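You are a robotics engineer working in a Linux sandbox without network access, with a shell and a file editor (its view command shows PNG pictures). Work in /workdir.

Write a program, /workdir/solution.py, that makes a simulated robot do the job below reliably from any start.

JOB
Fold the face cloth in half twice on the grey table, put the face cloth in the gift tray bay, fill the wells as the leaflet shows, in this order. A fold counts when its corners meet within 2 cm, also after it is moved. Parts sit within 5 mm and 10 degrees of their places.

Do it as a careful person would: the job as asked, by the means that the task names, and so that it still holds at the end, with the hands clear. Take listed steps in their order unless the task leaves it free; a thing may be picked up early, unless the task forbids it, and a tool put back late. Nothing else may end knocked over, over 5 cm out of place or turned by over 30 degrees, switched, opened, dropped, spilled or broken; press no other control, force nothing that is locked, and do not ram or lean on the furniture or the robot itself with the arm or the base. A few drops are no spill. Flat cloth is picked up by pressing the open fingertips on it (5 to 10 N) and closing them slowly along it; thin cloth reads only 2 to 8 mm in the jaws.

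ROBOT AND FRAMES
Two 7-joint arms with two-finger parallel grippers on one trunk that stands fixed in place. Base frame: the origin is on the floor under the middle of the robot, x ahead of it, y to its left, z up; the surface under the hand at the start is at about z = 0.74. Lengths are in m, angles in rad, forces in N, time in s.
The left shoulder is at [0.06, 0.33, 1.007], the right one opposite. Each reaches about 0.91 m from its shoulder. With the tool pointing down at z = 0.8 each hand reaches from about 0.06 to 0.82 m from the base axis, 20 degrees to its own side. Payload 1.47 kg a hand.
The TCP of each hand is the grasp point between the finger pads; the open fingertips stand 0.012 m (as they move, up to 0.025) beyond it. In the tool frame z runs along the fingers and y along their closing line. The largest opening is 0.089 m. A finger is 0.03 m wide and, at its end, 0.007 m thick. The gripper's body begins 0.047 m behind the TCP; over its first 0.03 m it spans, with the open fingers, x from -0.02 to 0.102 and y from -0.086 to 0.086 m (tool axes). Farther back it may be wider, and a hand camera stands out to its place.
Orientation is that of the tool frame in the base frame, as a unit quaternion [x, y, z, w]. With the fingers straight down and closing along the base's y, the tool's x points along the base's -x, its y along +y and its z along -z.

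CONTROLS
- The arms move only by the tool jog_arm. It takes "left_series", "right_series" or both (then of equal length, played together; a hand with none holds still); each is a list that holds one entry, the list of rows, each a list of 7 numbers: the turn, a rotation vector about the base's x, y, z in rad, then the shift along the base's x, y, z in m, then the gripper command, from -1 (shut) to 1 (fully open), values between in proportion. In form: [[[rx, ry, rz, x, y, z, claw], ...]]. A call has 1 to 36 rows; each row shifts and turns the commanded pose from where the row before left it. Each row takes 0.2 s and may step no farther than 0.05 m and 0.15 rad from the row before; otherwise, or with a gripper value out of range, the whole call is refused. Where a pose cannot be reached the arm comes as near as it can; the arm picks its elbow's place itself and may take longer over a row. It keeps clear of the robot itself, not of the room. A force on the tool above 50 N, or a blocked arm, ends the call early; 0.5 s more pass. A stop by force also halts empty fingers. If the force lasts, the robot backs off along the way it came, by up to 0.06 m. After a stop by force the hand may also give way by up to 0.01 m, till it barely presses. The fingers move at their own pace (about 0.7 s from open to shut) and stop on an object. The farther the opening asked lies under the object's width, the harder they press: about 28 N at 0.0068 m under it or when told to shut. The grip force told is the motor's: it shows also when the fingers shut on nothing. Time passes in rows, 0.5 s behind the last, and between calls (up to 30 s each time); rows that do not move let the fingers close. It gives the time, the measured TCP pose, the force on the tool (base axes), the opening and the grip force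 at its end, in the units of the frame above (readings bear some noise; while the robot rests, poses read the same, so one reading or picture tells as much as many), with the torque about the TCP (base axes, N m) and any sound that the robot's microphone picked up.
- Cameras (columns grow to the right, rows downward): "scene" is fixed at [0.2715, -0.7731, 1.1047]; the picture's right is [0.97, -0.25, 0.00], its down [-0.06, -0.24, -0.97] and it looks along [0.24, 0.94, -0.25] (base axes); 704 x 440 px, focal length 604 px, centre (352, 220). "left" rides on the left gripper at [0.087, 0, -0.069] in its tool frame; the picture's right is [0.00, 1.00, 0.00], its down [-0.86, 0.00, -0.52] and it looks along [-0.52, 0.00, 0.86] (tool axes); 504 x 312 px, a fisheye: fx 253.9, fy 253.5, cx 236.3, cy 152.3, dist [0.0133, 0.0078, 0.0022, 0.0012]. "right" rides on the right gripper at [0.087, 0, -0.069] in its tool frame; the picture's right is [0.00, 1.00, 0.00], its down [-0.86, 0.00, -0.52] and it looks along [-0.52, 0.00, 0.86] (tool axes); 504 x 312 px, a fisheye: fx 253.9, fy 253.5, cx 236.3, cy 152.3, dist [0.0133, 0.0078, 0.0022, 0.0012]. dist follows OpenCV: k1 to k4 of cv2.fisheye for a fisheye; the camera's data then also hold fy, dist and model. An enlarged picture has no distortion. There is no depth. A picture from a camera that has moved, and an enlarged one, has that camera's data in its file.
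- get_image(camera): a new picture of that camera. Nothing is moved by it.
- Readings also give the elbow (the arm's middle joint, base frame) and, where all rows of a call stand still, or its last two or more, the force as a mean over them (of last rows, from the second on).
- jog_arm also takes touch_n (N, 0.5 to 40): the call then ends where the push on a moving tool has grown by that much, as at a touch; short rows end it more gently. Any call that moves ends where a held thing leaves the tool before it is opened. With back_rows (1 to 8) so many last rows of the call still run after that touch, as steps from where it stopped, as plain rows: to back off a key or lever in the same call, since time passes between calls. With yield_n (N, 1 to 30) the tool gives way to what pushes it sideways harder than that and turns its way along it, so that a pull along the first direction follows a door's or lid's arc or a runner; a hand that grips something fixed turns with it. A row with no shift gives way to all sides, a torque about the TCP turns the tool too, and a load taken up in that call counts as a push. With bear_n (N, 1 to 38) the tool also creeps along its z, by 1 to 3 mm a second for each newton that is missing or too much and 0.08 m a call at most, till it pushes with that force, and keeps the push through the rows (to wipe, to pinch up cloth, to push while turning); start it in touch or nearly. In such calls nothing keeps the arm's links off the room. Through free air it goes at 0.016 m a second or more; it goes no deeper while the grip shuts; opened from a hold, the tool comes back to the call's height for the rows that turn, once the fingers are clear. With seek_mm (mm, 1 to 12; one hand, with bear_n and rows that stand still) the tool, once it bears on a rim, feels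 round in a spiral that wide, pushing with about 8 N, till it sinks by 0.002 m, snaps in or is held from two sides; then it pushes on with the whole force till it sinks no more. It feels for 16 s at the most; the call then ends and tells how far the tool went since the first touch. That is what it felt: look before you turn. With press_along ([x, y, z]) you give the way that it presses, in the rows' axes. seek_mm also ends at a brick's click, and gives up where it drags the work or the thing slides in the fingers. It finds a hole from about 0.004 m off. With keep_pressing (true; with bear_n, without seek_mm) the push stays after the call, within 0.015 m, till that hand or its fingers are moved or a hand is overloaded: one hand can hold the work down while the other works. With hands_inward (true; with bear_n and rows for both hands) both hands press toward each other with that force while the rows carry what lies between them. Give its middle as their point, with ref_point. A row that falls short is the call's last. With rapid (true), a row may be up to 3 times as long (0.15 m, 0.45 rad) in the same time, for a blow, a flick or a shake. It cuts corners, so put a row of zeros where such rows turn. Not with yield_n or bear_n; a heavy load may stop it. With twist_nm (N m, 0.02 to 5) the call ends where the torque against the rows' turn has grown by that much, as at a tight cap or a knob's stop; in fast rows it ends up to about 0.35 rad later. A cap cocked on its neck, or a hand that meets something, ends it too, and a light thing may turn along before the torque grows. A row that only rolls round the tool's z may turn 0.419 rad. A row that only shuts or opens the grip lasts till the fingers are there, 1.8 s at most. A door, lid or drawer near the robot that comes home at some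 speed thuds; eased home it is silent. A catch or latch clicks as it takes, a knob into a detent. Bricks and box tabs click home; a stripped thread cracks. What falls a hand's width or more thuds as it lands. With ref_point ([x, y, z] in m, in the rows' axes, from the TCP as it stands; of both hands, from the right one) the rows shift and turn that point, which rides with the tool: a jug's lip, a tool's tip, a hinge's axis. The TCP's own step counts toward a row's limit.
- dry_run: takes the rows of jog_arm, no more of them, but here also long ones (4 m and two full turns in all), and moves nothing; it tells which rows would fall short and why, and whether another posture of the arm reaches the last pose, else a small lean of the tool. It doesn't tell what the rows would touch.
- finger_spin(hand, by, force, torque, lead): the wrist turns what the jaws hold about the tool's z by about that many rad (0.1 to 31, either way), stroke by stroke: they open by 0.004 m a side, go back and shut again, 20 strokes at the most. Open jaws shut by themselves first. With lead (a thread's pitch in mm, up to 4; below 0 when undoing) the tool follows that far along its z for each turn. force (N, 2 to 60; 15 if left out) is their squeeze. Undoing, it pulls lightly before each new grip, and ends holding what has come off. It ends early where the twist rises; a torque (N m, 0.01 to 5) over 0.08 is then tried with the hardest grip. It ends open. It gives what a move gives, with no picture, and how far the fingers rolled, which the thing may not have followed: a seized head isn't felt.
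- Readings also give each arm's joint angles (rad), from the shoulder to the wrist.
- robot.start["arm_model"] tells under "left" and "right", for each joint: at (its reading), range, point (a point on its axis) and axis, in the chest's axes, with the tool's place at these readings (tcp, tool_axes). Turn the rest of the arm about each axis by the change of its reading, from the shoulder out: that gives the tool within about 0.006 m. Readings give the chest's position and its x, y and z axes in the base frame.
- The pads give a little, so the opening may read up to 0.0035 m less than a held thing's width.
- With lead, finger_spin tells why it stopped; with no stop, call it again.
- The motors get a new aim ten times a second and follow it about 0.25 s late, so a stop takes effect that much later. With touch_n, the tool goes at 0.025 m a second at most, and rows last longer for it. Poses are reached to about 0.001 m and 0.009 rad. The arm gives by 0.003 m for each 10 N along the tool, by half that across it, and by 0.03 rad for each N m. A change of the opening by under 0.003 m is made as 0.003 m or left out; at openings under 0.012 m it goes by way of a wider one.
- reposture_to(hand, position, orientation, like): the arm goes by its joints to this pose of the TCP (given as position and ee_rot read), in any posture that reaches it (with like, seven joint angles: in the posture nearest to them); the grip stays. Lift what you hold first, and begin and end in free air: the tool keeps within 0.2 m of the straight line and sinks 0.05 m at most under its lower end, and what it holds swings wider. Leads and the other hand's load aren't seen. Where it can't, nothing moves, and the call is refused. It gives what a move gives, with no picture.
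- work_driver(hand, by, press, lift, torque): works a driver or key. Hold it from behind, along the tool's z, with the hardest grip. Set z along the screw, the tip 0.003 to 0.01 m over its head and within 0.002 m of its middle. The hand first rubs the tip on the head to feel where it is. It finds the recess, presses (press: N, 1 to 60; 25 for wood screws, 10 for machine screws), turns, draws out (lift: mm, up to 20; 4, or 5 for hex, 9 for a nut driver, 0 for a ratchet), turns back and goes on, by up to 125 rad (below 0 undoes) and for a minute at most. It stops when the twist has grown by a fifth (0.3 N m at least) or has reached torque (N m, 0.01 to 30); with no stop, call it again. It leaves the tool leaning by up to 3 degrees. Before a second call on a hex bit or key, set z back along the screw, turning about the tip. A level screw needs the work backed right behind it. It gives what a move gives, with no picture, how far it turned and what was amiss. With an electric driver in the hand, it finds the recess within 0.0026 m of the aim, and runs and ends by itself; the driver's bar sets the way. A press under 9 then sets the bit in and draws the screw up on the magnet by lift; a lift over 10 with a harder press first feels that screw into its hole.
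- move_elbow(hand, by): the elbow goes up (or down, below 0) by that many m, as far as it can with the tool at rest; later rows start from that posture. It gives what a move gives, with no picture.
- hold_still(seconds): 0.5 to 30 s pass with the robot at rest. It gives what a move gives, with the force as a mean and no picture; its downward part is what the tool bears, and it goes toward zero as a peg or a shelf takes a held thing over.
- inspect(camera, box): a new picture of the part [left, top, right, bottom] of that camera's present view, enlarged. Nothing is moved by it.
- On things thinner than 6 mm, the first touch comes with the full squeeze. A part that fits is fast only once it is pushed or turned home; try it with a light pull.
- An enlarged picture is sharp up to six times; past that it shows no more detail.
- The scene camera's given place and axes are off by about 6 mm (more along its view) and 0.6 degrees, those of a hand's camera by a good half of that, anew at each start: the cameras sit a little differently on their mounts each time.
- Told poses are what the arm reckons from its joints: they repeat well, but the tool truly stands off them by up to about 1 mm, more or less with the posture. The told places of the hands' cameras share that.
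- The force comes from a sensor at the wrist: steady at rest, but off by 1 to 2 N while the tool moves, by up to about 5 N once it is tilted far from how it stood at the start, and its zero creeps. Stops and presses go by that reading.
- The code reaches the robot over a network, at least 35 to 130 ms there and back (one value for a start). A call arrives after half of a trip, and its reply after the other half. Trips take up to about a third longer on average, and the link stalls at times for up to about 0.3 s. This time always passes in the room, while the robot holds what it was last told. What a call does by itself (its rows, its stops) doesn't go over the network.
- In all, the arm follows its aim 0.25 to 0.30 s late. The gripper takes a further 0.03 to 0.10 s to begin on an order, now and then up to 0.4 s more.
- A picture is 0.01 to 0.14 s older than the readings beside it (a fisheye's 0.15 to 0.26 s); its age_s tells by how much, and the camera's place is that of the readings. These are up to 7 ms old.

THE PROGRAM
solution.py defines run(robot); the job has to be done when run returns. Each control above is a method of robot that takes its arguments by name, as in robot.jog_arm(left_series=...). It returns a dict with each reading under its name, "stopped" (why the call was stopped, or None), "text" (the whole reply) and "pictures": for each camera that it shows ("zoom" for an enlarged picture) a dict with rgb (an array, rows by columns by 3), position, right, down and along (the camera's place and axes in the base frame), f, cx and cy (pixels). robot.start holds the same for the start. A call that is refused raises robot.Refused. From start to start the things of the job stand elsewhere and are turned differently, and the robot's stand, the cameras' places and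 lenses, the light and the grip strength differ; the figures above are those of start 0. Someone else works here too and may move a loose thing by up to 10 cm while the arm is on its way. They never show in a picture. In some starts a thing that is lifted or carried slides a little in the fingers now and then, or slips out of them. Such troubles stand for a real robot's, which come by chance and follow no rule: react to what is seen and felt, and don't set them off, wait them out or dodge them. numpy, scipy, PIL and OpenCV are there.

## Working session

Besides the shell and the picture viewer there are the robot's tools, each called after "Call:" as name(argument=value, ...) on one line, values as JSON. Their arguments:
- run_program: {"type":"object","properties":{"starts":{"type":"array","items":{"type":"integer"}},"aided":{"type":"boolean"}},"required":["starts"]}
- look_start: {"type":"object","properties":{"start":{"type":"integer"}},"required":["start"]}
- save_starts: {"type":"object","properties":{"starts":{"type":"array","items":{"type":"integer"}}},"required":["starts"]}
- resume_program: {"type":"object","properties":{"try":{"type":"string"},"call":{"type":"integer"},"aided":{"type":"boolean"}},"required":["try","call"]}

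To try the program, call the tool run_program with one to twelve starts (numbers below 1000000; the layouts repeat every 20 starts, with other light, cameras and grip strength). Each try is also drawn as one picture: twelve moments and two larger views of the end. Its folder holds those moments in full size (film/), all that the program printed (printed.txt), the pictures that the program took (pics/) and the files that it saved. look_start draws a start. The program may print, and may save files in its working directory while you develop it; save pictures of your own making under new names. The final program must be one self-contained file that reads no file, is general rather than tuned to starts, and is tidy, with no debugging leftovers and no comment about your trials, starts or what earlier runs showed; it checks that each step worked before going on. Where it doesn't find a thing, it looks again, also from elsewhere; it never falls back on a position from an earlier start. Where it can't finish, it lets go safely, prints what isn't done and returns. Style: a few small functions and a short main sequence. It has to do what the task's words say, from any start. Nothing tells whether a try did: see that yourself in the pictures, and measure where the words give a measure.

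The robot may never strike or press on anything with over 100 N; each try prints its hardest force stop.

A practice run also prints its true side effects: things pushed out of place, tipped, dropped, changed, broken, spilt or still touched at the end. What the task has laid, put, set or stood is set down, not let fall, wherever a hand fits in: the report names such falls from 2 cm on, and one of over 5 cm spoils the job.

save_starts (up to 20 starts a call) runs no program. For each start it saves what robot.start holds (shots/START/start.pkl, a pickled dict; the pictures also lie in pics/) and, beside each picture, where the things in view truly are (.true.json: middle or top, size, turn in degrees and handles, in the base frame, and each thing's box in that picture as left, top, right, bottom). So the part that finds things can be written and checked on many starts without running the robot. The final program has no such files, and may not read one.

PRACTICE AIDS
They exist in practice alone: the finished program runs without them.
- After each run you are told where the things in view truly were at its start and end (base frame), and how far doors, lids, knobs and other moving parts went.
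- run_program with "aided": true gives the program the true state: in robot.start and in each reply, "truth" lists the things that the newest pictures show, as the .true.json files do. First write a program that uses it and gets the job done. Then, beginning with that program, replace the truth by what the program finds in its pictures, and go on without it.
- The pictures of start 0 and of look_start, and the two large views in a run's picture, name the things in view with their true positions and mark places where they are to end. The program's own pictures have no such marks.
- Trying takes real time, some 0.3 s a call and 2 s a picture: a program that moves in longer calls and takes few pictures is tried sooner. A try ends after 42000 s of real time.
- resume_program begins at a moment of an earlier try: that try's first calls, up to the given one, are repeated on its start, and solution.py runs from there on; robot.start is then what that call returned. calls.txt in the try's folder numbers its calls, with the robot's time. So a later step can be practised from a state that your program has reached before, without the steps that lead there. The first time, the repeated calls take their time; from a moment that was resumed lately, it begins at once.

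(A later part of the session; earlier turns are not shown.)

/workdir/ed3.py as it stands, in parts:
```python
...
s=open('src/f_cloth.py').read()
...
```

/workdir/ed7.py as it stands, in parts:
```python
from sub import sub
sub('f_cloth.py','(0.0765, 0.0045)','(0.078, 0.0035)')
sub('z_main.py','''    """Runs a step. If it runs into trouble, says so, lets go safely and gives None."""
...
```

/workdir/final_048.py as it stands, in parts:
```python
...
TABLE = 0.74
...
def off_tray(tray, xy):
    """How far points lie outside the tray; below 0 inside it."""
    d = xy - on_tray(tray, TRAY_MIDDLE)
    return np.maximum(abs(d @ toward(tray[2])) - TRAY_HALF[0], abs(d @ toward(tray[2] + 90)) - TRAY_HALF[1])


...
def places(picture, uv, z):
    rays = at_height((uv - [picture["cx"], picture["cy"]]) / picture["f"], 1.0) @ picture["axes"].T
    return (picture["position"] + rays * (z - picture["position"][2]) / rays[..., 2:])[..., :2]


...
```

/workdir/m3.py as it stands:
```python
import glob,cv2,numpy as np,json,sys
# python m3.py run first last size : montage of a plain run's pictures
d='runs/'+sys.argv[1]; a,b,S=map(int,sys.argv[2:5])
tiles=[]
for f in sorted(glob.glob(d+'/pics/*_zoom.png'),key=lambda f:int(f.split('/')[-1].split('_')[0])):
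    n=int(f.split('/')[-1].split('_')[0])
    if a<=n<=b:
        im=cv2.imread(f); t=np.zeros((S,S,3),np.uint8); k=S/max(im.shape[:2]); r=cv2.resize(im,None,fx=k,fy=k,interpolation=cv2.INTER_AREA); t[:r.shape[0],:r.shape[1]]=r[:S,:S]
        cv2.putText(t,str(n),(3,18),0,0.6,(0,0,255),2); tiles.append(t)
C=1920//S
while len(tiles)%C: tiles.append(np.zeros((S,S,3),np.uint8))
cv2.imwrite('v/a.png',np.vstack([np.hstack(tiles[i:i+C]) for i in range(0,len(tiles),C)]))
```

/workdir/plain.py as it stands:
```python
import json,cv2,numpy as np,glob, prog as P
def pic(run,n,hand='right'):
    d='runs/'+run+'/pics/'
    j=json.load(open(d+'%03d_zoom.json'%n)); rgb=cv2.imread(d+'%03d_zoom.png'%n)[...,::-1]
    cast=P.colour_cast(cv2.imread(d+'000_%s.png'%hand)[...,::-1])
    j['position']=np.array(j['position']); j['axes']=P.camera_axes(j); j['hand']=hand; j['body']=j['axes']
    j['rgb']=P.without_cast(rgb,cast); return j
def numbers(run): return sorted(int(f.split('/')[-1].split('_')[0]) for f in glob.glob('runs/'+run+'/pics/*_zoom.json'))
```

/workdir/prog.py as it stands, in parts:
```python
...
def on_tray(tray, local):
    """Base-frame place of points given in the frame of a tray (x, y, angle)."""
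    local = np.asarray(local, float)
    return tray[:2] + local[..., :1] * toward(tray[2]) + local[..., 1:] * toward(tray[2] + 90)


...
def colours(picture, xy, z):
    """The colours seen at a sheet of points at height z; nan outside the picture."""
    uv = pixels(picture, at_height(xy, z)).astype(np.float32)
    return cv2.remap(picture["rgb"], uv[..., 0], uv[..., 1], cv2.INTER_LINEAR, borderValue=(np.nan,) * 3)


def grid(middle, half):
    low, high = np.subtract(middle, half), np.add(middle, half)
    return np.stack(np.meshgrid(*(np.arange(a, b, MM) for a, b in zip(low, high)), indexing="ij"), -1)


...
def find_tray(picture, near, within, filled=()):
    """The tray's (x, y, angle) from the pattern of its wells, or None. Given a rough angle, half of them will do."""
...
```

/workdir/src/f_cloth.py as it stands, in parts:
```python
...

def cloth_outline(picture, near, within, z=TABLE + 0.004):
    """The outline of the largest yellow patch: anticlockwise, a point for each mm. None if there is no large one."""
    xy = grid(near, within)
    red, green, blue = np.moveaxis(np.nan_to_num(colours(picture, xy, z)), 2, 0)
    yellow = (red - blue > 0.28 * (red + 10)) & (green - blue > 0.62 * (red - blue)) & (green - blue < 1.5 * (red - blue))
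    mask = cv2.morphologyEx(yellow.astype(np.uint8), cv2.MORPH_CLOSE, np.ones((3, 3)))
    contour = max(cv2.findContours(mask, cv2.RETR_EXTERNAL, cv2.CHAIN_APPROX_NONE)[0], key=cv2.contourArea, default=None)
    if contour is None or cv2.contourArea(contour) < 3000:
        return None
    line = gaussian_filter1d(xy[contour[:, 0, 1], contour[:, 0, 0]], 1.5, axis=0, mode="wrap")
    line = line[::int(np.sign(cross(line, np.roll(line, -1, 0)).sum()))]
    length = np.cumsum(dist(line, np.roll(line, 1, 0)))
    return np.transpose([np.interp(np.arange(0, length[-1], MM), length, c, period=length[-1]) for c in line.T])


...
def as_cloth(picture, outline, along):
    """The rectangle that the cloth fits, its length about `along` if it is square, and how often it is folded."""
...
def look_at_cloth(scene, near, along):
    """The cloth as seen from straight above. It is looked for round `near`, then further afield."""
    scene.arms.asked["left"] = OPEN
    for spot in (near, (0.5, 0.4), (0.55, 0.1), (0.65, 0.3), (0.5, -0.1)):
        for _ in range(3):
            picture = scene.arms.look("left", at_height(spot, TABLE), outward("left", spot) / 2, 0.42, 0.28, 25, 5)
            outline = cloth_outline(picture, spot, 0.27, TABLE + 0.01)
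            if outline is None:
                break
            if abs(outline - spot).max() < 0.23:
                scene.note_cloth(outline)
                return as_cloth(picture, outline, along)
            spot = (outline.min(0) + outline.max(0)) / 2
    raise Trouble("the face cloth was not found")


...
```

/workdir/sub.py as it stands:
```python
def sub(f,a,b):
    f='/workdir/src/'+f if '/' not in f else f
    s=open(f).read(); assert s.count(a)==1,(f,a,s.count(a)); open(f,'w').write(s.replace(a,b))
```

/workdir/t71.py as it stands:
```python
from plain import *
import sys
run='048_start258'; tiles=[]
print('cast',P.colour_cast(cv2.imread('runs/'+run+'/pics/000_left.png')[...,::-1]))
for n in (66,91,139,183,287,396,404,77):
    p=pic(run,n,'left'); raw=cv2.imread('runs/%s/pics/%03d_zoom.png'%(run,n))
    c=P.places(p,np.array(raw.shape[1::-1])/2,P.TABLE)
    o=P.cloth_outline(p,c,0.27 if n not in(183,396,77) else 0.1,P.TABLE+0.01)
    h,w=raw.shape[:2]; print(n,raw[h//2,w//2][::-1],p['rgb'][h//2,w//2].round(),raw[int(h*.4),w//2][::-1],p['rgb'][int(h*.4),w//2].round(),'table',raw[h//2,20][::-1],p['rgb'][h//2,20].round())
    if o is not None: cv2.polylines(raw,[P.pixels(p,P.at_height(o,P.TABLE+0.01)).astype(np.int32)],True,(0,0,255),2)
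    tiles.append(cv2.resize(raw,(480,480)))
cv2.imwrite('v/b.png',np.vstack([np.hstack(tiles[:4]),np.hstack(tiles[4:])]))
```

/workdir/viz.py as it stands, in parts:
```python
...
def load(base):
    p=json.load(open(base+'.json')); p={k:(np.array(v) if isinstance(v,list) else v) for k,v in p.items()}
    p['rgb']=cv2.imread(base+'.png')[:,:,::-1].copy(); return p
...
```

View /workdir/v/b.png

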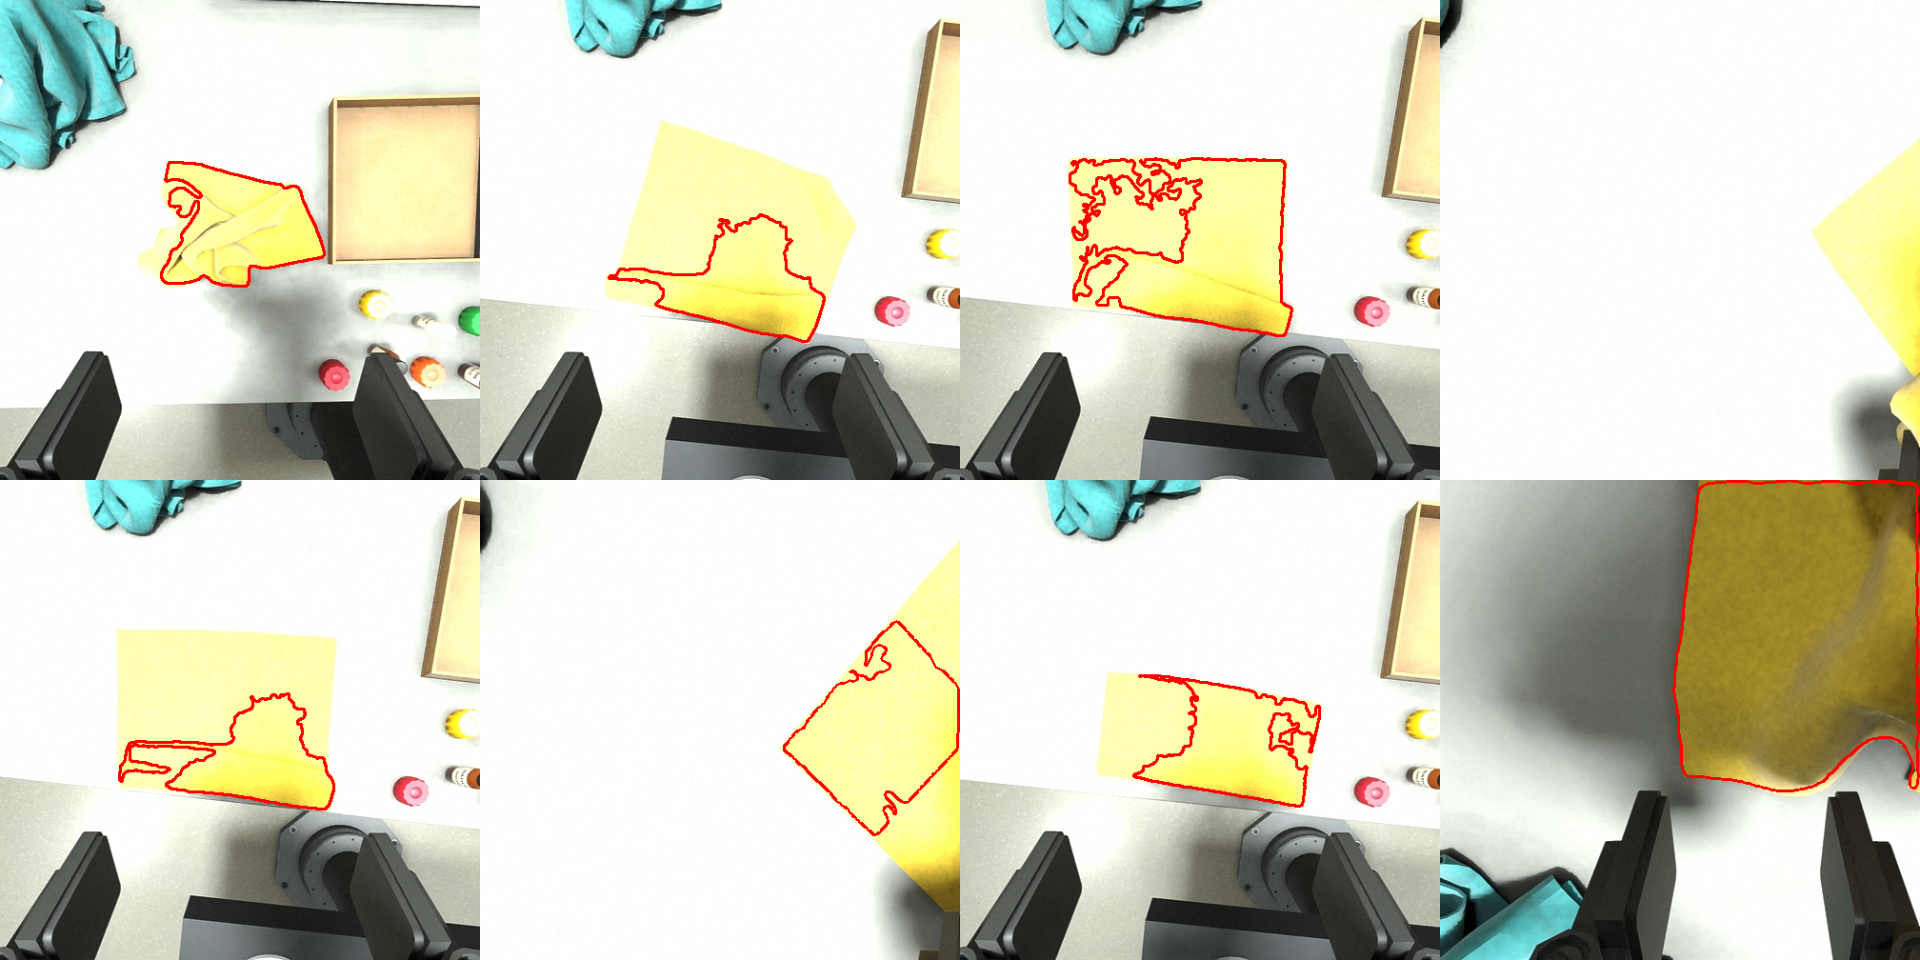

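```bash
cd /workdir; ls runs/048_start258 runs/043_start240 | head -30; ls runs/048_start258/pics | wc -l; ls runs/043_start240/pics | wc -l; head -5 runs/048_start258/calls.txt; cat runs/048_start258/pics/066_zoom.json; for r in runs/04*; do echo $r $(ls $r/pics 2>/dev/null | wc -l); done | column -c 200
```

```text
runs/043_start240:

runs/048_start258:
calls.txt
film
film.png
pics
printed.txt
solution.py
338
0
1 3.3 s jog_arm
2 6.5 s jog_arm
3 7.5 s hold_still
4 7.6 s inspect
5 9.7 s jog_arm
{"position": [0.5344, 0.3032, 1.1577], "right": [-0.023, -0.9997, -0.0018], "down": [-0.9943, 0.0227, 0.1045], "along": [-0.1044, 0.0042, -0.9946], "f": 329.5, "cx": 253.5, "cy": 303.1, "age_s": 0.185}ls: cannot access 'runs/043_start240/pics': No such file or directory
bash: column: command not found
```

```bash
cd /workdir; for r in runs/*; do n=$(ls $r/pics 2>/dev/null | wc -l); [ $n -gt 0 ] && echo -n "$r:$n  "; done; echo; ls runs/043_start240 runs/042_start207; ls shots | head -50; python m3.py 048_start258 1 66 320
```

```text
runs/002_start0:1  runs/036_start226:1  runs/048_start252:126  runs/048_start253:106  runs/048_start255:104  runs/048_start256:104  runs/048_start257:106  runs/048_start258:338  runs/048_start259:810  runs/048_start260:108  runs/048_start261:104  runs/048_start264:106  runs/048_start270:128  runs/048_start274:192  
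runs/042_start207:

runs/043_start240:
0
1
10
11
12
13
14
15
16
17
18
19
2
3
4
5
6
7
8
9
```

View /workdir/v/a.png

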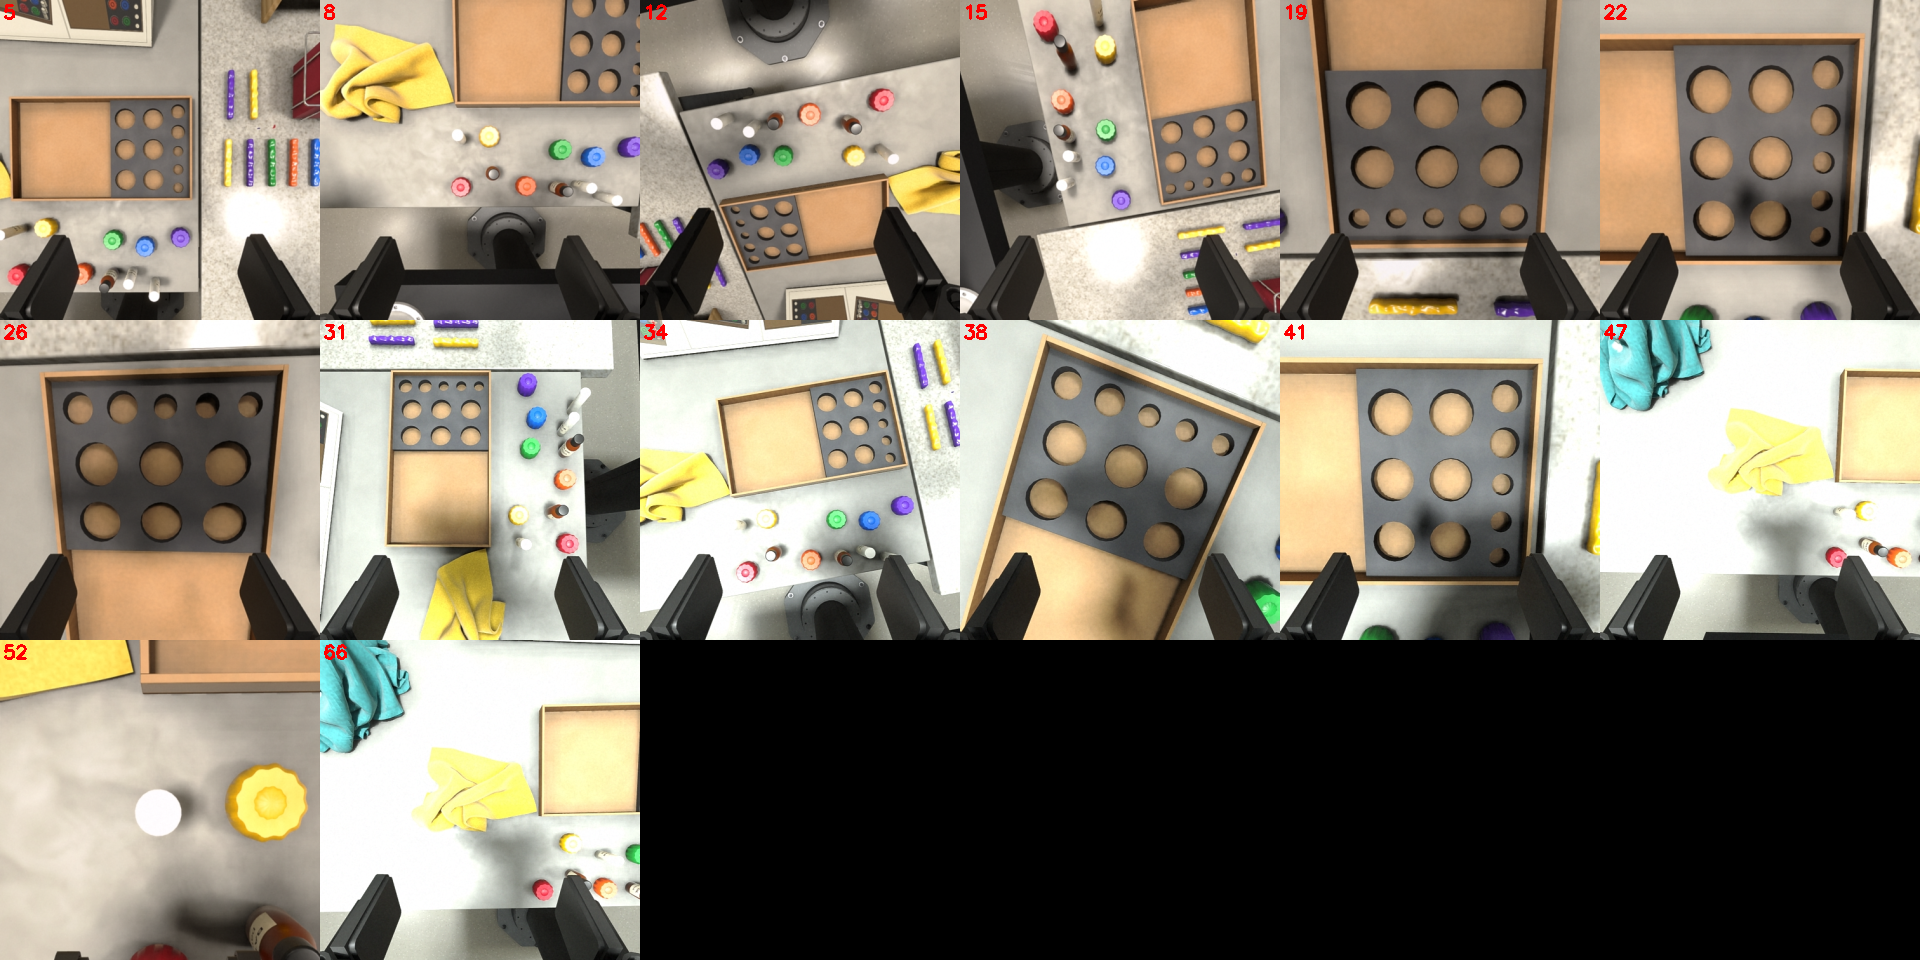

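```bash
cd /workdir; cat sub.py; cp -r src src_048; cat > t74.py <<'E'
from plain import *
import sys
np.set_printoptions(suppress=True,precision=3,linewidth=200)
# green-blue of blown pixels on tray and table
run='048_start258'
tray=P.find_tray(pic(run,5),np.array([.62,-.1]),.22); print(tray)
for n in (34,41,47,66,91,139):
    p=pic(run,n,'left'); xy=P.grid(P.on_tray(tray,P.BAY_MIDDLE),.08); c=P.colours(p,xy,P.FLOOR).reshape(-1,3); c=c[np.isfinite(c[:,0])]
    if len(c): print(n,'bay',len(c),np.percentile(c,[5,50,95,100],axis=0).round().tolist(),'r-b',np.percentile(c[:,0]-c[:,2],[5,50,95,100]).round(),'g-b',np.percentile(c[:,1]-c[:,2],[5,50,95,100]).round())
for n in (47,66,91,139,287):
    p=pic(run,n,'left'); c=p['rgb'].reshape(-1,3); c=c[c[:,1]>238]
    print(n,np.histogram(c[:,1]-c[:,2],np.arange(-10,130,8))[0])
E
python t74.py
```

```text
def sub(f,a,b):
    f='/workdir/src/'+f if '/' not in f else f
    s=open(f).read(); assert s.count(a)==1,(f,a,s.count(a)); open(f,'w').write(s.replace(a,b))
[ 0.628 -0.056  0.   ]
34 bay 25760 [[238.0, 197.0, 158.0], [251.0, 226.0, 176.0], [251.0, 233.0, 184.0], [251.0, 244.0, 190.0]] r-b [67. 74. 83. 89.] g-b [39. 49. 52. 55.]
41 bay 10869 [[247.0, 203.0, 159.0], [251.0, 216.0, 169.0], [251.0, 236.0, 185.0], [251.0, 249.0, 192.0]] r-b [66. 81. 90. 93.] g-b [43. 48. 52. 59.]
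47 bay 21980 [[249.0, 212.0, 170.0], [251.0, 248.0, 189.0], [251.0, 251.0, 196.0], [251.0, 251.0, 201.0]] r-b [55. 62. 78. 85.] g-b [42. 57. 61. 62.]
66 bay 25760 [[249.0, 215.0, 172.0], [251.0, 248.0, 190.0], [251.0, 251.0, 198.0], [251.0, 251.0, 202.0]] r-b [53. 61. 77. 84.] g-b [42. 56. 61. 62.]
91 bay 6124 [[249.0, 217.0, 174.0], [251.0, 250.0, 194.0], [251.0, 251.0, 204.0], [251.0, 251.0, 208.0]] r-b [47. 57. 74. 83.] g-b [42. 51. 58. 60.]
139 bay 5992 [[244.0, 205.0, 164.0], [251.0, 230.0, 182.0], [251.0, 250.0, 192.0], [251.0, 251.0, 195.0]] r-b [59. 69. 79. 85.] g-b [40. 48. 60. 63.]
47 [  4441 109525    319    297    305    522    712   1738  11280   1056   1626   2694   4427   2029   1170    884    907]
66 [  4477 102595    382    292    361    529    653   2624  12094    805   1379   2182   2664   1539   1236   1024   1471]
91 [  1763 118940    351    300    240    295    767   4931   9336  11237   4468   2723   2011    752    670    546    541]
139 [  1734 112298    367    285    208    234    289    652   2190   6418  12166   5840   2211   2060   1024    622    441]
287 [  1702 119353    432    248    217    367    933   5939  12075   9767   3161   1880   1874    846    532    450    554]
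```

Call:
save_starts(starts=[300,301,302,303,304,305,306,307,308,309,310,311,312,313,314,315,316,317,318,319])

```text
shots/300: start.pkl, pics/000_scene.true.json, pics/000_right.true.json, pics/000_left.true.json
shots/301: start.pkl, pics/000_scene.true.json, pics/000_right.true.json, pics/000_left.true.json
shots/302: start.pkl, pics/000_scene.true.json, pics/000_right.true.json, pics/000_left.true.json
shots/303: start.pkl, pics/000_scene.true.json, pics/000_right.true.json, pics/000_left.true.json
shots/304: start.pkl, pics/000_scene.true.json, pics/000_right.true.json, pics/000_left.true.json
shots/305: start.pkl, pics/000_scene.true.json, pics/000_right.true.json, pics/000_left.true.json
shots/306: start.pkl, pics/000_scene.true.json, pics/000_right.true.json, pics/000_left.true.json
shots/307: start.pkl, pics/000_scene.true.json, pics/000_right.true.json, pics/000_left.true.json
shots/308: start.pkl, pics/000_scene.true.json, pics/000_right.true.json, pics/000_left.true.json
shots/309: start.pkl, pics/000_scene.true.json, pics/000_right.true.json, pics/000_left.true.json
shots/310: start.pkl, pics/000_scene.true.json, pics/000_right.true.json, pics/000_left.true.json
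shots/311: start.pkl, pics/000_scene.true.json, pics/000_right.true.json, pics/000_left.true.json
shots/312: start.pkl, pics/000_scene.true.json, pics/000_right.true.json, pics/000_left.true.json
shots/313: start.pkl, pics/000_scene.true.json, pics/000_right.true.json, pics/000_left.true.json
shots/314: start.pkl, pics/000_scene.true.json, pics/000_right.true.json, pics/000_left.true.json
shots/315: start.pkl, pics/000_scene.true.json, pics/000_right.true.json, pics/000_left.true.json
shots/316: start.pkl, pics/000_scene.true.json, pics/000_right.true.json, pics/000_left.true.json
shots/317: start.pkl, pics/000_scene.true.json, pics/000_right.true.json, pics/000_left.true.json
shots/318: start.pkl, pics/000_scene.true.json, pics/000_right.true.json, pics/000_left.true.json
shots/319: start.pkl, pics/000_scene.true.json, pics/000_right.true.json, pics/000_left.true.json
```

```bash
cd /workdir; python - <<'E'
from sub import sub
sub('f_cloth.py','''def cloth_outline(picture, near, within, z=TABLE + 0.004):
    """The outline of the largest yellow patch: anticlockwise, a point for each mm. None if there is no large one."""
    xy = grid(near, within)
    red, green, blue = np.moveaxis(np.nan_to_num(colours(picture, xy, z)), 2, 0)
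    yellow = (red - blue > 0.28 * (red + 10)) & (green - blue > 0.62 * (red - blue)) & (green - blue < 1.5 * (red - blue))
''','''def is_yellow(rgb, card):
    """The cloth's yellow. Glare washes it out, and then only the place tells it from the tray's card."""
    red, green, blue = np.moveaxis(np.nan_to_num(rgb), 2, 0)
    least = np.where((green > 238) & ~card, 30, 0.26 * (green + 10))
    return (green - blue > least) & (green - blue > 0.62 * (red - blue)) & (green - blue < 1.5 * (red - blue))


def cloth_outline(picture, near, within, z=TABLE + 0.004, tray=None):
    """The outline of the largest yellow patch: anticlockwise, a point for each mm. None if there is no large one."""
    xy = grid(near, within)
    yellow = is_yellow(colours(picture, xy, z), np.False_ if tray is None else off_tray(tray, xy) < 0.012)
''')
sub('f_cloth.py','cloth_outline(picture, spot, 0.27, TABLE + 0.01)','cloth_outline(picture, spot, 0.27, TABLE + 0.01, scene.tray)')
E
sh build.sh; cat build.sh
cat > t75.py <<'E'
import cv2,glob,numpy as np
for d in sorted(glob.glob('runs/048*'))+sorted(glob.glob('shots/*'),key=lambda s:int(s[6:])):
    o=[]
    for h in('left','right','scene'):
        im=cv2.imread(d+'/pics/000_%s.png'%h); g=im[...,1]
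        o.append('%s p50 %3d p80 %3d blown %2.0f%%'%(h[0],np.percentile(g,50),np.percentile(g,80),100*(g>250).mean()))
    print(d[-8:],' | '.join(o))
E
python t75.py
cat > t76.py <<'E'
from plain import *
import final_048 as Q, sys
for run in sorted(glob.glob('runs/048*')):
    run=run[5:]; N=numbers(run); tray=P.find_tray(pic(run,N[0]),np.array([.62,-.1]),.22); out=[]
    for n in N[11:140]:
        j=json.load(open('runs/%s/pics/%03d_zoom.json'%(run,n)))
        if j['position'][1]<tray[1]+.1 or j['position'][2]<1.12: continue
        p=pic(run,n,'left'); c=P.places(p,np.array(p['rgb'].shape[1::-1])/2,P.TABLE)
        a=Q.cloth_outline(p,c,.27,.75); b=P.cloth_outline(p,c,.27,.75,tray)
        if a is None or b is None: out.append('%d:none%d%d'%(n,a is None,b is None)); continue
        ca,cb=Q.as_cloth(p,a,90),P.as_cloth(p,b,90)
        out.append('%d:f%d%d r%d%d dl%.1f dw%.1f'%(n,ca.folds,cb.folds,ca.ragged,cb.ragged,(cb.length-ca.length)*1000,(cb.width-ca.width)*1000))
    print(run,'  '.join(out[:22]))
E
python t76.py
```

```text
cd /workdir; cat src/*.py > prog.py; python3 -c "import prog"
start252 l p50 144 p80 185 blown  0% | r p50 123 p80 162 blown  0% | s p50 148 p80 187 blown  2%
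start253 l p50 149 p80 183 blown  0% | r p50 138 p80 176 blown  0% | s p50 132 p80 181 blown  1%
start255 l p50 137 p80 174 blown  0% | r p50 125 p80 168 blown  1% | s p50 133 p80 187 blown  2%
start256 l p50 196 p80 248 blown 18% | r p50 171 p80 212 blown  4% | s p50 146 p80 221 blown  7%
start257 l p50 154 p80 188 blown  0% | r p50 205 p80 247 blown 18% | s p50 129 p80 159 blown  0%
start258 l p50 253 p80 255 blown 56% | r p50 191 p80 231 blown  8% | s p50 146 p80 186 blown  0%
start259 l p50 146 p80 182 blown  0% | r p50 142 p80 186 blown  0% | s p50  95 p80 162 blown  0%
start260 l p50 143 p80 181 blown  0% | r p50 172 p80 202 blown  3% | s p50 101 p80 167 blown  0%
start261 l p50 162 p80 195 blown  0% | r p50 163 p80 217 blown  5% | s p50 137 p80 196 blown  3%
start264 l p50 154 p80 197 blown  0% | r p50 141 p80 178 blown  0% | s p50 135 p80 204 blown  3%
start270 l p50 188 p80 234 blown 12% | r p50 121 p80 149 blown  0% | s p50 125 p80 196 blown  2%
start274 l p50 151 p80 194 blown  0% | r p50 177 p80 211 blown  4% | s p50 114 p80 148 blown  0%
shots/0 l p50 158 p80 199 blown  0% | r p50 133 p80 159 blown  0% | s p50 113 p80 164 blown  0%
shots/1 l p50 180 p80 234 blown  8% | r p50 129 p80 176 blown  0% | s p50  90 p80 152 blown  0%
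shots/2 l p50 172 p80 215 blown  2% | r p50 164 p80 201 blown  3% | s p50 135 p80 177 blown  0%
shots/3 l p50 169 p80 214 blown  1% | r p50 146 p80 176 blown  0% | s p50 132 p80 199 blown  0%
shots/4 l p50 186 p80 235 blown 12% | r p50 165 p80 208 blown  2% | s p50 153 p80 187 blown  0%
shots/5 l p50 154 p80 196 blown  0% | r p50 155 p80 198 blown  0% | s p50 133 p80 166 blown  0%
shots/6 l p50 133 p80 166 blown  0% | r p50 129 p80 177 blown  0% | s p50 110 p80 189 blown  1%
shots/7 l p50 170 p80 213 blown  1% | r p50 151 p80 185 blown  2% | s p50 124 p80 160 blown  0%
shots/8 l p50 191 p80 242 blown 10% | r p50 161 p80 208 blown  0% | s p50 143 p80 186 blown  0%
shots/9 l p50 186 p80 228 blown  5% | r p50 140 p80 172 blown  0% | s p50 138 p80 169 blown  1%
shots/10 l p50 162 p80 196 blown  0% | r p50 143 p80 174 blown  0% | s p50 116 p80 167 blown  0%
shots/11 l p50 167 p80 219 blown  0% | r p50 170 p80 207 blown  4% | s p50 129 p80 192 blown  0%
shots/12 l p50 148 p80 185 blown  0% | r p50 157 p80 185 blown  2% | s p50 125 p80 166 blown  1%
shots/13 l p50 151 p80 193 blown  0% | r p50 166 p80 215 blown  6% | s p50 137 p80 189 blown  1%
shots/14 l p50 185 p80 237 blown  4% | r p50 184 p80 224 blown  4% | s p50 152 p80 229 blown  9%
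shots/15 l p50 135 p80 172 blown  0% | r p50 166 p80 198 blown  3% | s p50 124 p80 198 blown  3%
shots/16 l p50 165 p80 204 blown  1% | r p50 172 p80 208 blown  6% | s p50 122 p80 157 blown  0%
shots/17 l p50 142 p80 178 blown  0% | r p50 152 p80 181 blown  1% | s p50 126 p80 192 blown  3%
shots/18 l p50 141 p80 164 blown  0% | r p50 171 p80 196 blown  2% | s p50 143 p80 183 blown  3%
shots/19 l p50 150 p80 190 blown  0% | r p50 144 p80 177 blown  0% | s p50 162 p80 197 blown  6%
hots/300 l p50 175 p80 221 blown  5% | r p50 178 p80 225 blown  7% | s p50 128 p80 158 blown  0%
hots/301 l p50 154 p80 208 blown  0% | r p50 158 p80 190 blown  2% | s p50 134 p80 168 blown  0%
hots/302 l p50 168 p80 220 blown  2% | r p50 164 p80 206 blown  2% | s p50 128 p80 167 blown  0%
hots/303 l p50 155 p80 198 blown  0% | r p50 166 p80 196 blown  3% | s p50 115 p80 185 blown  0%
hots/304 l p50 166 p80 204 blown  1% | r p50 162 p80 206 blown  6% | s p50 131 p80 180 blown  1%
hots/305 l p50 165 p80 218 blown  3% | r p50 154 p80 194 blown  1% | s p50 130 p80 171 blown  0%
hots/306 l p50 120 p80 153 blown  0% | r p50 139 p80 166 blown  0% | s p50 118 p80 153 blown  0%
hots/307 l p50 144 p80 175 blown  0% | r p50 143 p80 192 blown  0% | s p50 119 p80 169 blown  0%
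hots/308 l p50 163 p80 203 blown  1% | r p50 143 p80 185 blown  2% | s p50 105 p80 164 blown  1%
hots/309 l p50 154 p80 186 blown  0% | r p50 151 p80 184 blown  0% | s p50 115 p80 154 blown  0%
hots/310 l p50 147 p80 179 blown  0% | r p50 109 p80 145 blown  0% | s p50 112 p80 166 blown  1%
hots/311 l p50 141 p80 177 blown  0% | r p50 153 p80 204 blown  5% | s p50 126 p80 165 blown  1%
hots/312 l p50 182 p80 226 blown  5% | r p50 174 p80 219 blown  6% | s p50 156 p80 187 blown  0%
hots/313 l p50 165 p80 204 blown  0% | r p50 127 p80 156 blown  0% | s p50 139 p80 196 blown  1%
hots/314 l p50 162 p80 198 blown  0% | r p50 149 p80 188 blown  2% | s p50 121 p80 182 blown  0%
hots/315 l p50 184 p80 231 blown  7% | r p50 167 p80 204 blown  3% | s p50 107 p80 185 blown  0%
hots/316 l p50 167 p80 215 blown  0% | r p50 145 p80 182 blown  0% | s p50 126 p80 181 blown  0%
hots/317 l p50 198 p80 252 blown 23% | r p50 184 p80 221 blown  7% | s p50 123 p80 198 blown  3%
hots/318 l p50 149 p80 183 blown  0% | r p50 140 p80 174 blown  2% | s p50 108 p80 147 blown  0%
hots/319 l p50 163 p80 201 blown  2% | r p50 142 p80 169 blown  0% | s p50 104 p80 171 blown  0%
048_start252 47:f00 r11 dl-2.5 dw-1.1  66:f00 r11 dl-3.3 dw-1.7  78:f00 r11 dl-0.8 dw-1.3  110:f11 r00 dl-0.5 dw-0.5  124:f22 r00 dl-1.3 dw-0.8  133:f22 r00 dl-0.9 dw-0.8  149:f22 r00 dl0.0 dw-0.0  179:f22 r00 dl-0.8 dw-0.0
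048_start253 47:f00 r11 dl-2.0 dw-0.9  66:f00 r11 dl-3.2 dw-0.9  78:f00 r11 dl-0.7 dw-0.7  110:f11 r00 dl-0.2 dw-0.3  124:f22 r00 dl-0.7 dw-0.3  134:f22 r00 dl-0.8 dw-0.5  149:f22 r00 dl-0.0 dw0.0
048_start255 47:f00 r11 dl-2.7 dw-1.3  53:f00 r11 dl-3.1 dw-1.3  64:f00 r11 dl-1.0 dw-1.2  97:f11 r00 dl-0.7 dw-0.8  111:f22 r00 dl-0.7 dw-0.9  120:f22 r00 dl-0.7 dw-0.6  136:f22 r00 dl-0.0 dw0.0
048_start256 47:f00 r11 dl-2.2 dw-0.6  53:f00 r11 dl-3.1 dw-1.3  64:f00 r11 dl-0.5 dw-0.6  98:f11 r00 dl-0.2 dw-0.4  112:f22 r00 dl-0.6 dw-0.7  122:f22 r00 dl-0.6 dw-0.5  138:f22 r00 dl-0.0 dw0.0
048_start257 47:f00 r11 dl-3.1 dw-1.0  66:f00 r11 dl-2.9 dw-1.0  78:f00 r11 dl-0.9 dw-1.2  109:f11 r00 dl-0.5 dw-0.7  124:f22 r00 dl-1.2 dw-0.9  133:f22 r00 dl-1.2 dw-1.0  148:f22 r00 dl0.0 dw0.0
048_start258 47:f00 r11 dl26.7 dw6.8  66:f00 r11 dl23.6 dw8.9  91:f00 r11 dl15.3 dw87.1  115:f00 r00 dl-29.8 dw51.3  139:f00 r11 dl20.5 dw16.8  163:f00 r11 dl5.0 dw3.0  190:f00 r01 dl23.7 dw8.1  200:f00 r00 dl-29.0 dw127.3  222:f00 r00 dl68.8 dw42.3  244:f00 r00 dl41.2 dw23.3  266:f00 r00 dl20.0 dw11.3  287:f00 r00 dl16.7 dw82.3  309:f00 r11 dl12.0 dw6.4  318:f00 r01 dl97.6 dw47.3  322:f00 r00 dl19.7 dw2.8  331:f00 r11 dl4.8 dw2.6  353:f00 r11 dl-64.0 dw119.2  356:f00 r00 dl-13.2 dw38.9  377:f00 r11 dl5.6 dw2.0  404:f01 r00 dl62.5 dw0.9  425:f00 r01 dl5.5 dw67.7  435:f00 r00 dl19.1 dw15.8
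048_start259 47:f00 r11 dl-2.2 dw-1.2  78:f00 r11 dl-2.6 dw-1.1  90:f00 r11 dl-0.8 dw-0.3  121:f11 r00 dl-0.6 dw-0.6  135:f22 r00 dl-1.2 dw-0.6  144:f22 r00 dl-0.9 dw-0.4  159:f22 r00 dl0.0 dw0.0  307:f22 r00 dl-1.0 dw-0.0  469:f22 r00 dl-0.9 dw-0.1  663:f22 r00 dl-1.0 dw0.1
048_start260 47:f00 r11 dl-3.5 dw-1.2  77:f00 r11 dl-2.9 dw-1.0  89:f00 r11 dl-1.0 dw-1.2  120:f11 r00 dl-0.5 dw-0.8  134:f22 r00 dl-0.8 dw-0.4  143:f22 r00 dl-0.8 dw-0.9  158:f22 r00 dl-0.0 dw0.0
048_start261 47:f00 r11 dl-2.7 dw-0.8  53:f00 r11 dl-3.0 dw-1.5  65:f00 r11 dl-0.3 dw-0.3  97:f11 r00 dl-0.4 dw-0.8  112:f22 r00 dl-0.8 dw-0.8  121:f22 r00 dl-0.4 dw-0.6  137:f22 r00 dl0.0 dw0.0
048_start264 51:f00 r11 dl-2.4 dw-1.1  70:f00 r11 dl-3.5 dw-1.3  82:f00 r11 dl-0.8 dw-0.5  113:f11 r00 dl-0.4 dw-0.5  127:f22 r00 dl-1.1 dw-0.8  137:f22 r00 dl-1.1 dw-0.7  152:f22 r00 dl-0.0 dw0.1
048_start270 47:f00 r11 dl-2.7 dw-0.7  79:f00 r11 dl-3.5 dw-1.7  91:f00 r11 dl-0.2 dw-0.4  122:f11 r00 dl-0.5 dw-0.4  136:f22 r00 dl-0.8 dw-0.5  146:f22 r00 dl-0.7 dw-1.3  161:f22 r00 dl-0.0 dw0.0  230:f22 r00 dl0.0 dw0.0
048_start274 47:f00 r11 dl0.9 dw-5.8  52:f00 r11 dl-0.8 dw-0.6  87:f00 r11 dl-1.7 dw-1.0  105:f00 r00 dl-37.3 dw41.8  255:f00 r11 dl-0.2 dw-0.5  265:f00 r11 dl-0.7 dw-0.6  287:f00 r00 dl-0.3 dw-0.3  315:f00 r11 dl-0.4 dw-0.7  343:f11 r00 dl-0.6 dw-0.5  356:f22 r00 dl-0.4 dw-0.6  364:f22 r00 dl-0.2 dw-0.5  378:f22 r00 dl0.0 dw0.0
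```

```bash
cd /workdir; python - <<'E'
from sub import sub
sub('f_cloth.py','''    least = np.where((green > 238) & ~card, 30, 0.26 * (green + 10))
    return (green - blue > least) & (green - blue > 0.62 * (red - blue)) & (green - blue < 1.5 * (red - blue))
''','''    strong = np.where(card, green - blue > 0.26 * (green + 10), red - blue > np.where(green > 238, 30, 0.28 * (red + 10)))
    return strong & (green - blue > 0.62 * (red - blue)) & (green - blue < 1.5 * (red - blue))
''')
sub('f_cloth.py','np.False_ if tray is None else off_tray(tray, xy) < 0.012','tray is not None and off_tray(tray, xy) < 0.012')
sub('f_cloth.py','"""The cloth\'s yellow. Glare washes it out, and then only the place tells it from the tray\'s card."""','"""The cloth\'s yellow. Glare washes it out, so pale yellow counts too, except where it may be the tray\'s card."""')
E
sh build.sh; sed -i 's/o=P.cloth_outline(p,c,0.27 if n not in(183,396,77) else 0.1,P.TABLE+0.01)/o=P.cloth_outline(p,c,0.27 if n not in(183,396,77) else 0.1,P.TABLE+0.01,np.array([.628,-.056,0]) if n not in(183,396,77) else None); print([(q.at.round(3),round(q.doubt,1)) for q in P.find_corners(o)] if o is not None else None)/' t71.py; python t71.py | grep -v table; python t76.py | cut -c1-330
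```

```text
cast [1.0140845 1.025932  0.9596978]
[(array([0.495, 0.311]), np.float64(6.8)), (array([0.531, 0.194]), np.float64(1.9)), (array([0.621, 0.229]), np.float64(2.8)), (array([0.656, 0.394]), np.float64(1.5)), (array([0.533, 0.438]), np.float64(2.8)), (array([0.495, 0.398]), np.float64(4.4))]
[(array([0.479, 0.245]), np.float64(2.7)), (array([0.58 , 0.503]), np.float64(0.6)), (array([0.365, 0.56 ]), np.float64(4.4)), (array([0.355, 0.556]), np.float64(6.6)), (array([0.321, 0.286]), np.float64(2.0))]
[(array([0.327, 0.289]), np.float64(2.3)), (array([0.346, 0.287]), np.float64(6.0)), (array([0.552, 0.318]), np.float64(0.7)), (array([0.525, 0.59 ]), np.float64(1.4)), (array([0.339, 0.572]), np.float64(1.1))]
None
[(array([0.337, 0.282]), np.float64(2.3)), (array([0.554, 0.305]), np.float64(0.9)), (array([0.536, 0.578]), np.float64(0.6)), (array([0.339, 0.564]), np.float64(1.3))]
[(array([0.492, 0.453]), np.float64(0.8)), (array([0.494, 0.538]), np.float64(0.5)), (array([0.429, 0.54 ]), np.float64(0.5))]
[(array([0.341, 0.268]), np.float64(1.3)), (array([0.477, 0.263]), np.float64(1.4)), (array([0.488, 0.539]), np.float64(1.1)), (array([0.358, 0.545]), np.float64(1.1))]
[(array([0.588, 0.302]), np.float64(1.1)), (array([0.644, 0.298]), np.float64(1.2)), (array([0.664, 0.39 ]), np.float64(1.6)), (array([0.623, 0.405]), np.float64(4.8)), (array([0.578, 0.395]), np.float64(6.7))]
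048_start252 47:f00 r11 dl-0.2 dw-0.1  66:f00 r11 dl-0.2 dw-0.0  78:f00 r11 dl0.0 dw0.0  110:f11 r00 dl0.0 dw0.0  124:f22 r00 dl0.0 dw0.0  133:f22 r00 dl0.0 dw0.0  149:f22 r00 dl0.0 dw-0.0  179:f22 r00 dl-0.8 dw-0.0
048_start253 47:f00 r11 dl-0.4 dw-0.1  66:f00 r11 dl-0.2 dw-0.0  78:f00 r11 dl0.0 dw0.0  110:f11 r00 dl0.0 dw0.0  124:f22 r00 dl0.0 dw0.0  134:f22 r00 dl0.0 dw0.0  149:f22 r00 dl-0.0 dw0.0
048_start255 47:f00 r11 dl-0.3 dw0.0  53:f00 r11 dl0.2 dw-0.1  64:f00 r11 dl0.0 dw0.0  97:f11 r00 dl0.0 dw0.0  111:f22 r00 dl0.0 dw0.0  120:f22 r00 dl0.0 dw0.0  136:f22 r00 dl-0.0 dw0.0
048_start256 47:f00 r11 dl-0.2 dw0.1  53:f00 r11 dl-0.3 dw-0.0  64:f00 r11 dl0.0 dw0.0  98:f11 r00 dl0.0 dw0.0  112:f22 r00 dl0.0 dw0.0  122:f22 r00 dl0.0 dw0.0  138:f22 r00 dl-0.0 dw0.0
048_start257 47:f00 r11 dl-0.3 dw0.1  66:f00 r11 dl-0.1 dw0.2  78:f00 r11 dl0.0 dw0.0  109:f11 r00 dl0.0 dw0.0  124:f22 r00 dl0.0 dw0.0  133:f22 r00 dl0.0 dw0.0  148:f22 r00 dl0.0 dw0.0
048_start258 47:f00 r11 dl26.7 dw6.9  66:f00 r11 dl23.4 dw9.1  91:f00 r11 dl15.3 dw87.1  115:f00 r00 dl-29.7 dw51.1  139:f00 r11 dl20.6 dw16.8  163:f00 r11 dl5.1 dw3.4  190:f00 r01 dl23.7 dw8.1  200:f00 r01 dl-29.0 dw127.5  222:f00 r00 dl69.1 dw42.3  244:f00 r00 dl41.8 dw23.0  266:f00 r00 dl20.1 dw11.8  287:f00 r00 dl16.7 dw82.3
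048_start259 47:f00 r11 dl0.0 dw0.0  78:f00 r11 dl0.0 dw0.0  90:f00 r11 dl0.0 dw0.0  121:f11 r00 dl0.0 dw0.0  135:f22 r00 dl0.0 dw0.0  144:f22 r00 dl0.0 dw0.0  159:f22 r00 dl0.0 dw0.0  307:f22 r00 dl-1.0 dw-0.0  469:f22 r00 dl-0.9 dw-0.1  663:f22 r00 dl-1.0 dw0.1
048_start260 47:f00 r11 dl-0.2 dw0.0  77:f00 r11 dl0.0 dw-0.0  89:f00 r11 dl0.0 dw0.0  120:f11 r00 dl0.0 dw0.0  134:f22 r00 dl0.0 dw0.0  143:f22 r00 dl0.0 dw0.0  158:f22 r00 dl-0.0 dw0.0
048_start261 47:f00 r11 dl-0.1 dw0.1  53:f00 r11 dl-0.5 dw-0.1  65:f00 r11 dl0.0 dw0.0  97:f11 r00 dl0.0 dw0.0  112:f22 r00 dl0.0 dw0.0  121:f22 r00 dl0.0 dw0.0  137:f22 r00 dl0.0 dw0.0
048_start264 51:f00 r11 dl-0.4 dw0.0  70:f00 r11 dl-0.4 dw-0.0  82:f00 r11 dl0.0 dw0.0  113:f11 r00 dl0.0 dw0.0  127:f22 r00 dl0.0 dw0.0  137:f22 r00 dl0.0 dw0.0  152:f22 r00 dl-0.0 dw0.1
048_start270 47:f00 r11 dl-0.2 dw0.1  79:f00 r11 dl-0.2 dw-0.0  91:f00 r11 dl0.0 dw0.0  122:f11 r00 dl0.0 dw0.0  136:f22 r00 dl0.0 dw0.0  146:f22 r00 dl0.0 dw0.0  161:f22 r00 dl-0.0 dw0.0  230:f22 r00 dl0.0 dw0.0
048_start274 47:f00 r11 dl0.0 dw0.0  52:f00 r11 dl0.1 dw0.1  87:f00 r11 dl0.0 dw0.0  105:f00 r00 dl0.0 dw0.0  255:f00 r11 dl0.0 dw0.0  265:f00 r11 dl0.0 dw0.0  287:f00 r00 dl0.0 dw0.0  315:f00 r11 dl0.0 dw0.0  343:f11 r00 dl0.0 dw0.0  356:f22 r00 dl0.0 dw0.0  364:f22 r00 dl0.0 dw0.0  378:f22 r00 dl0.0 dw0.0
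```

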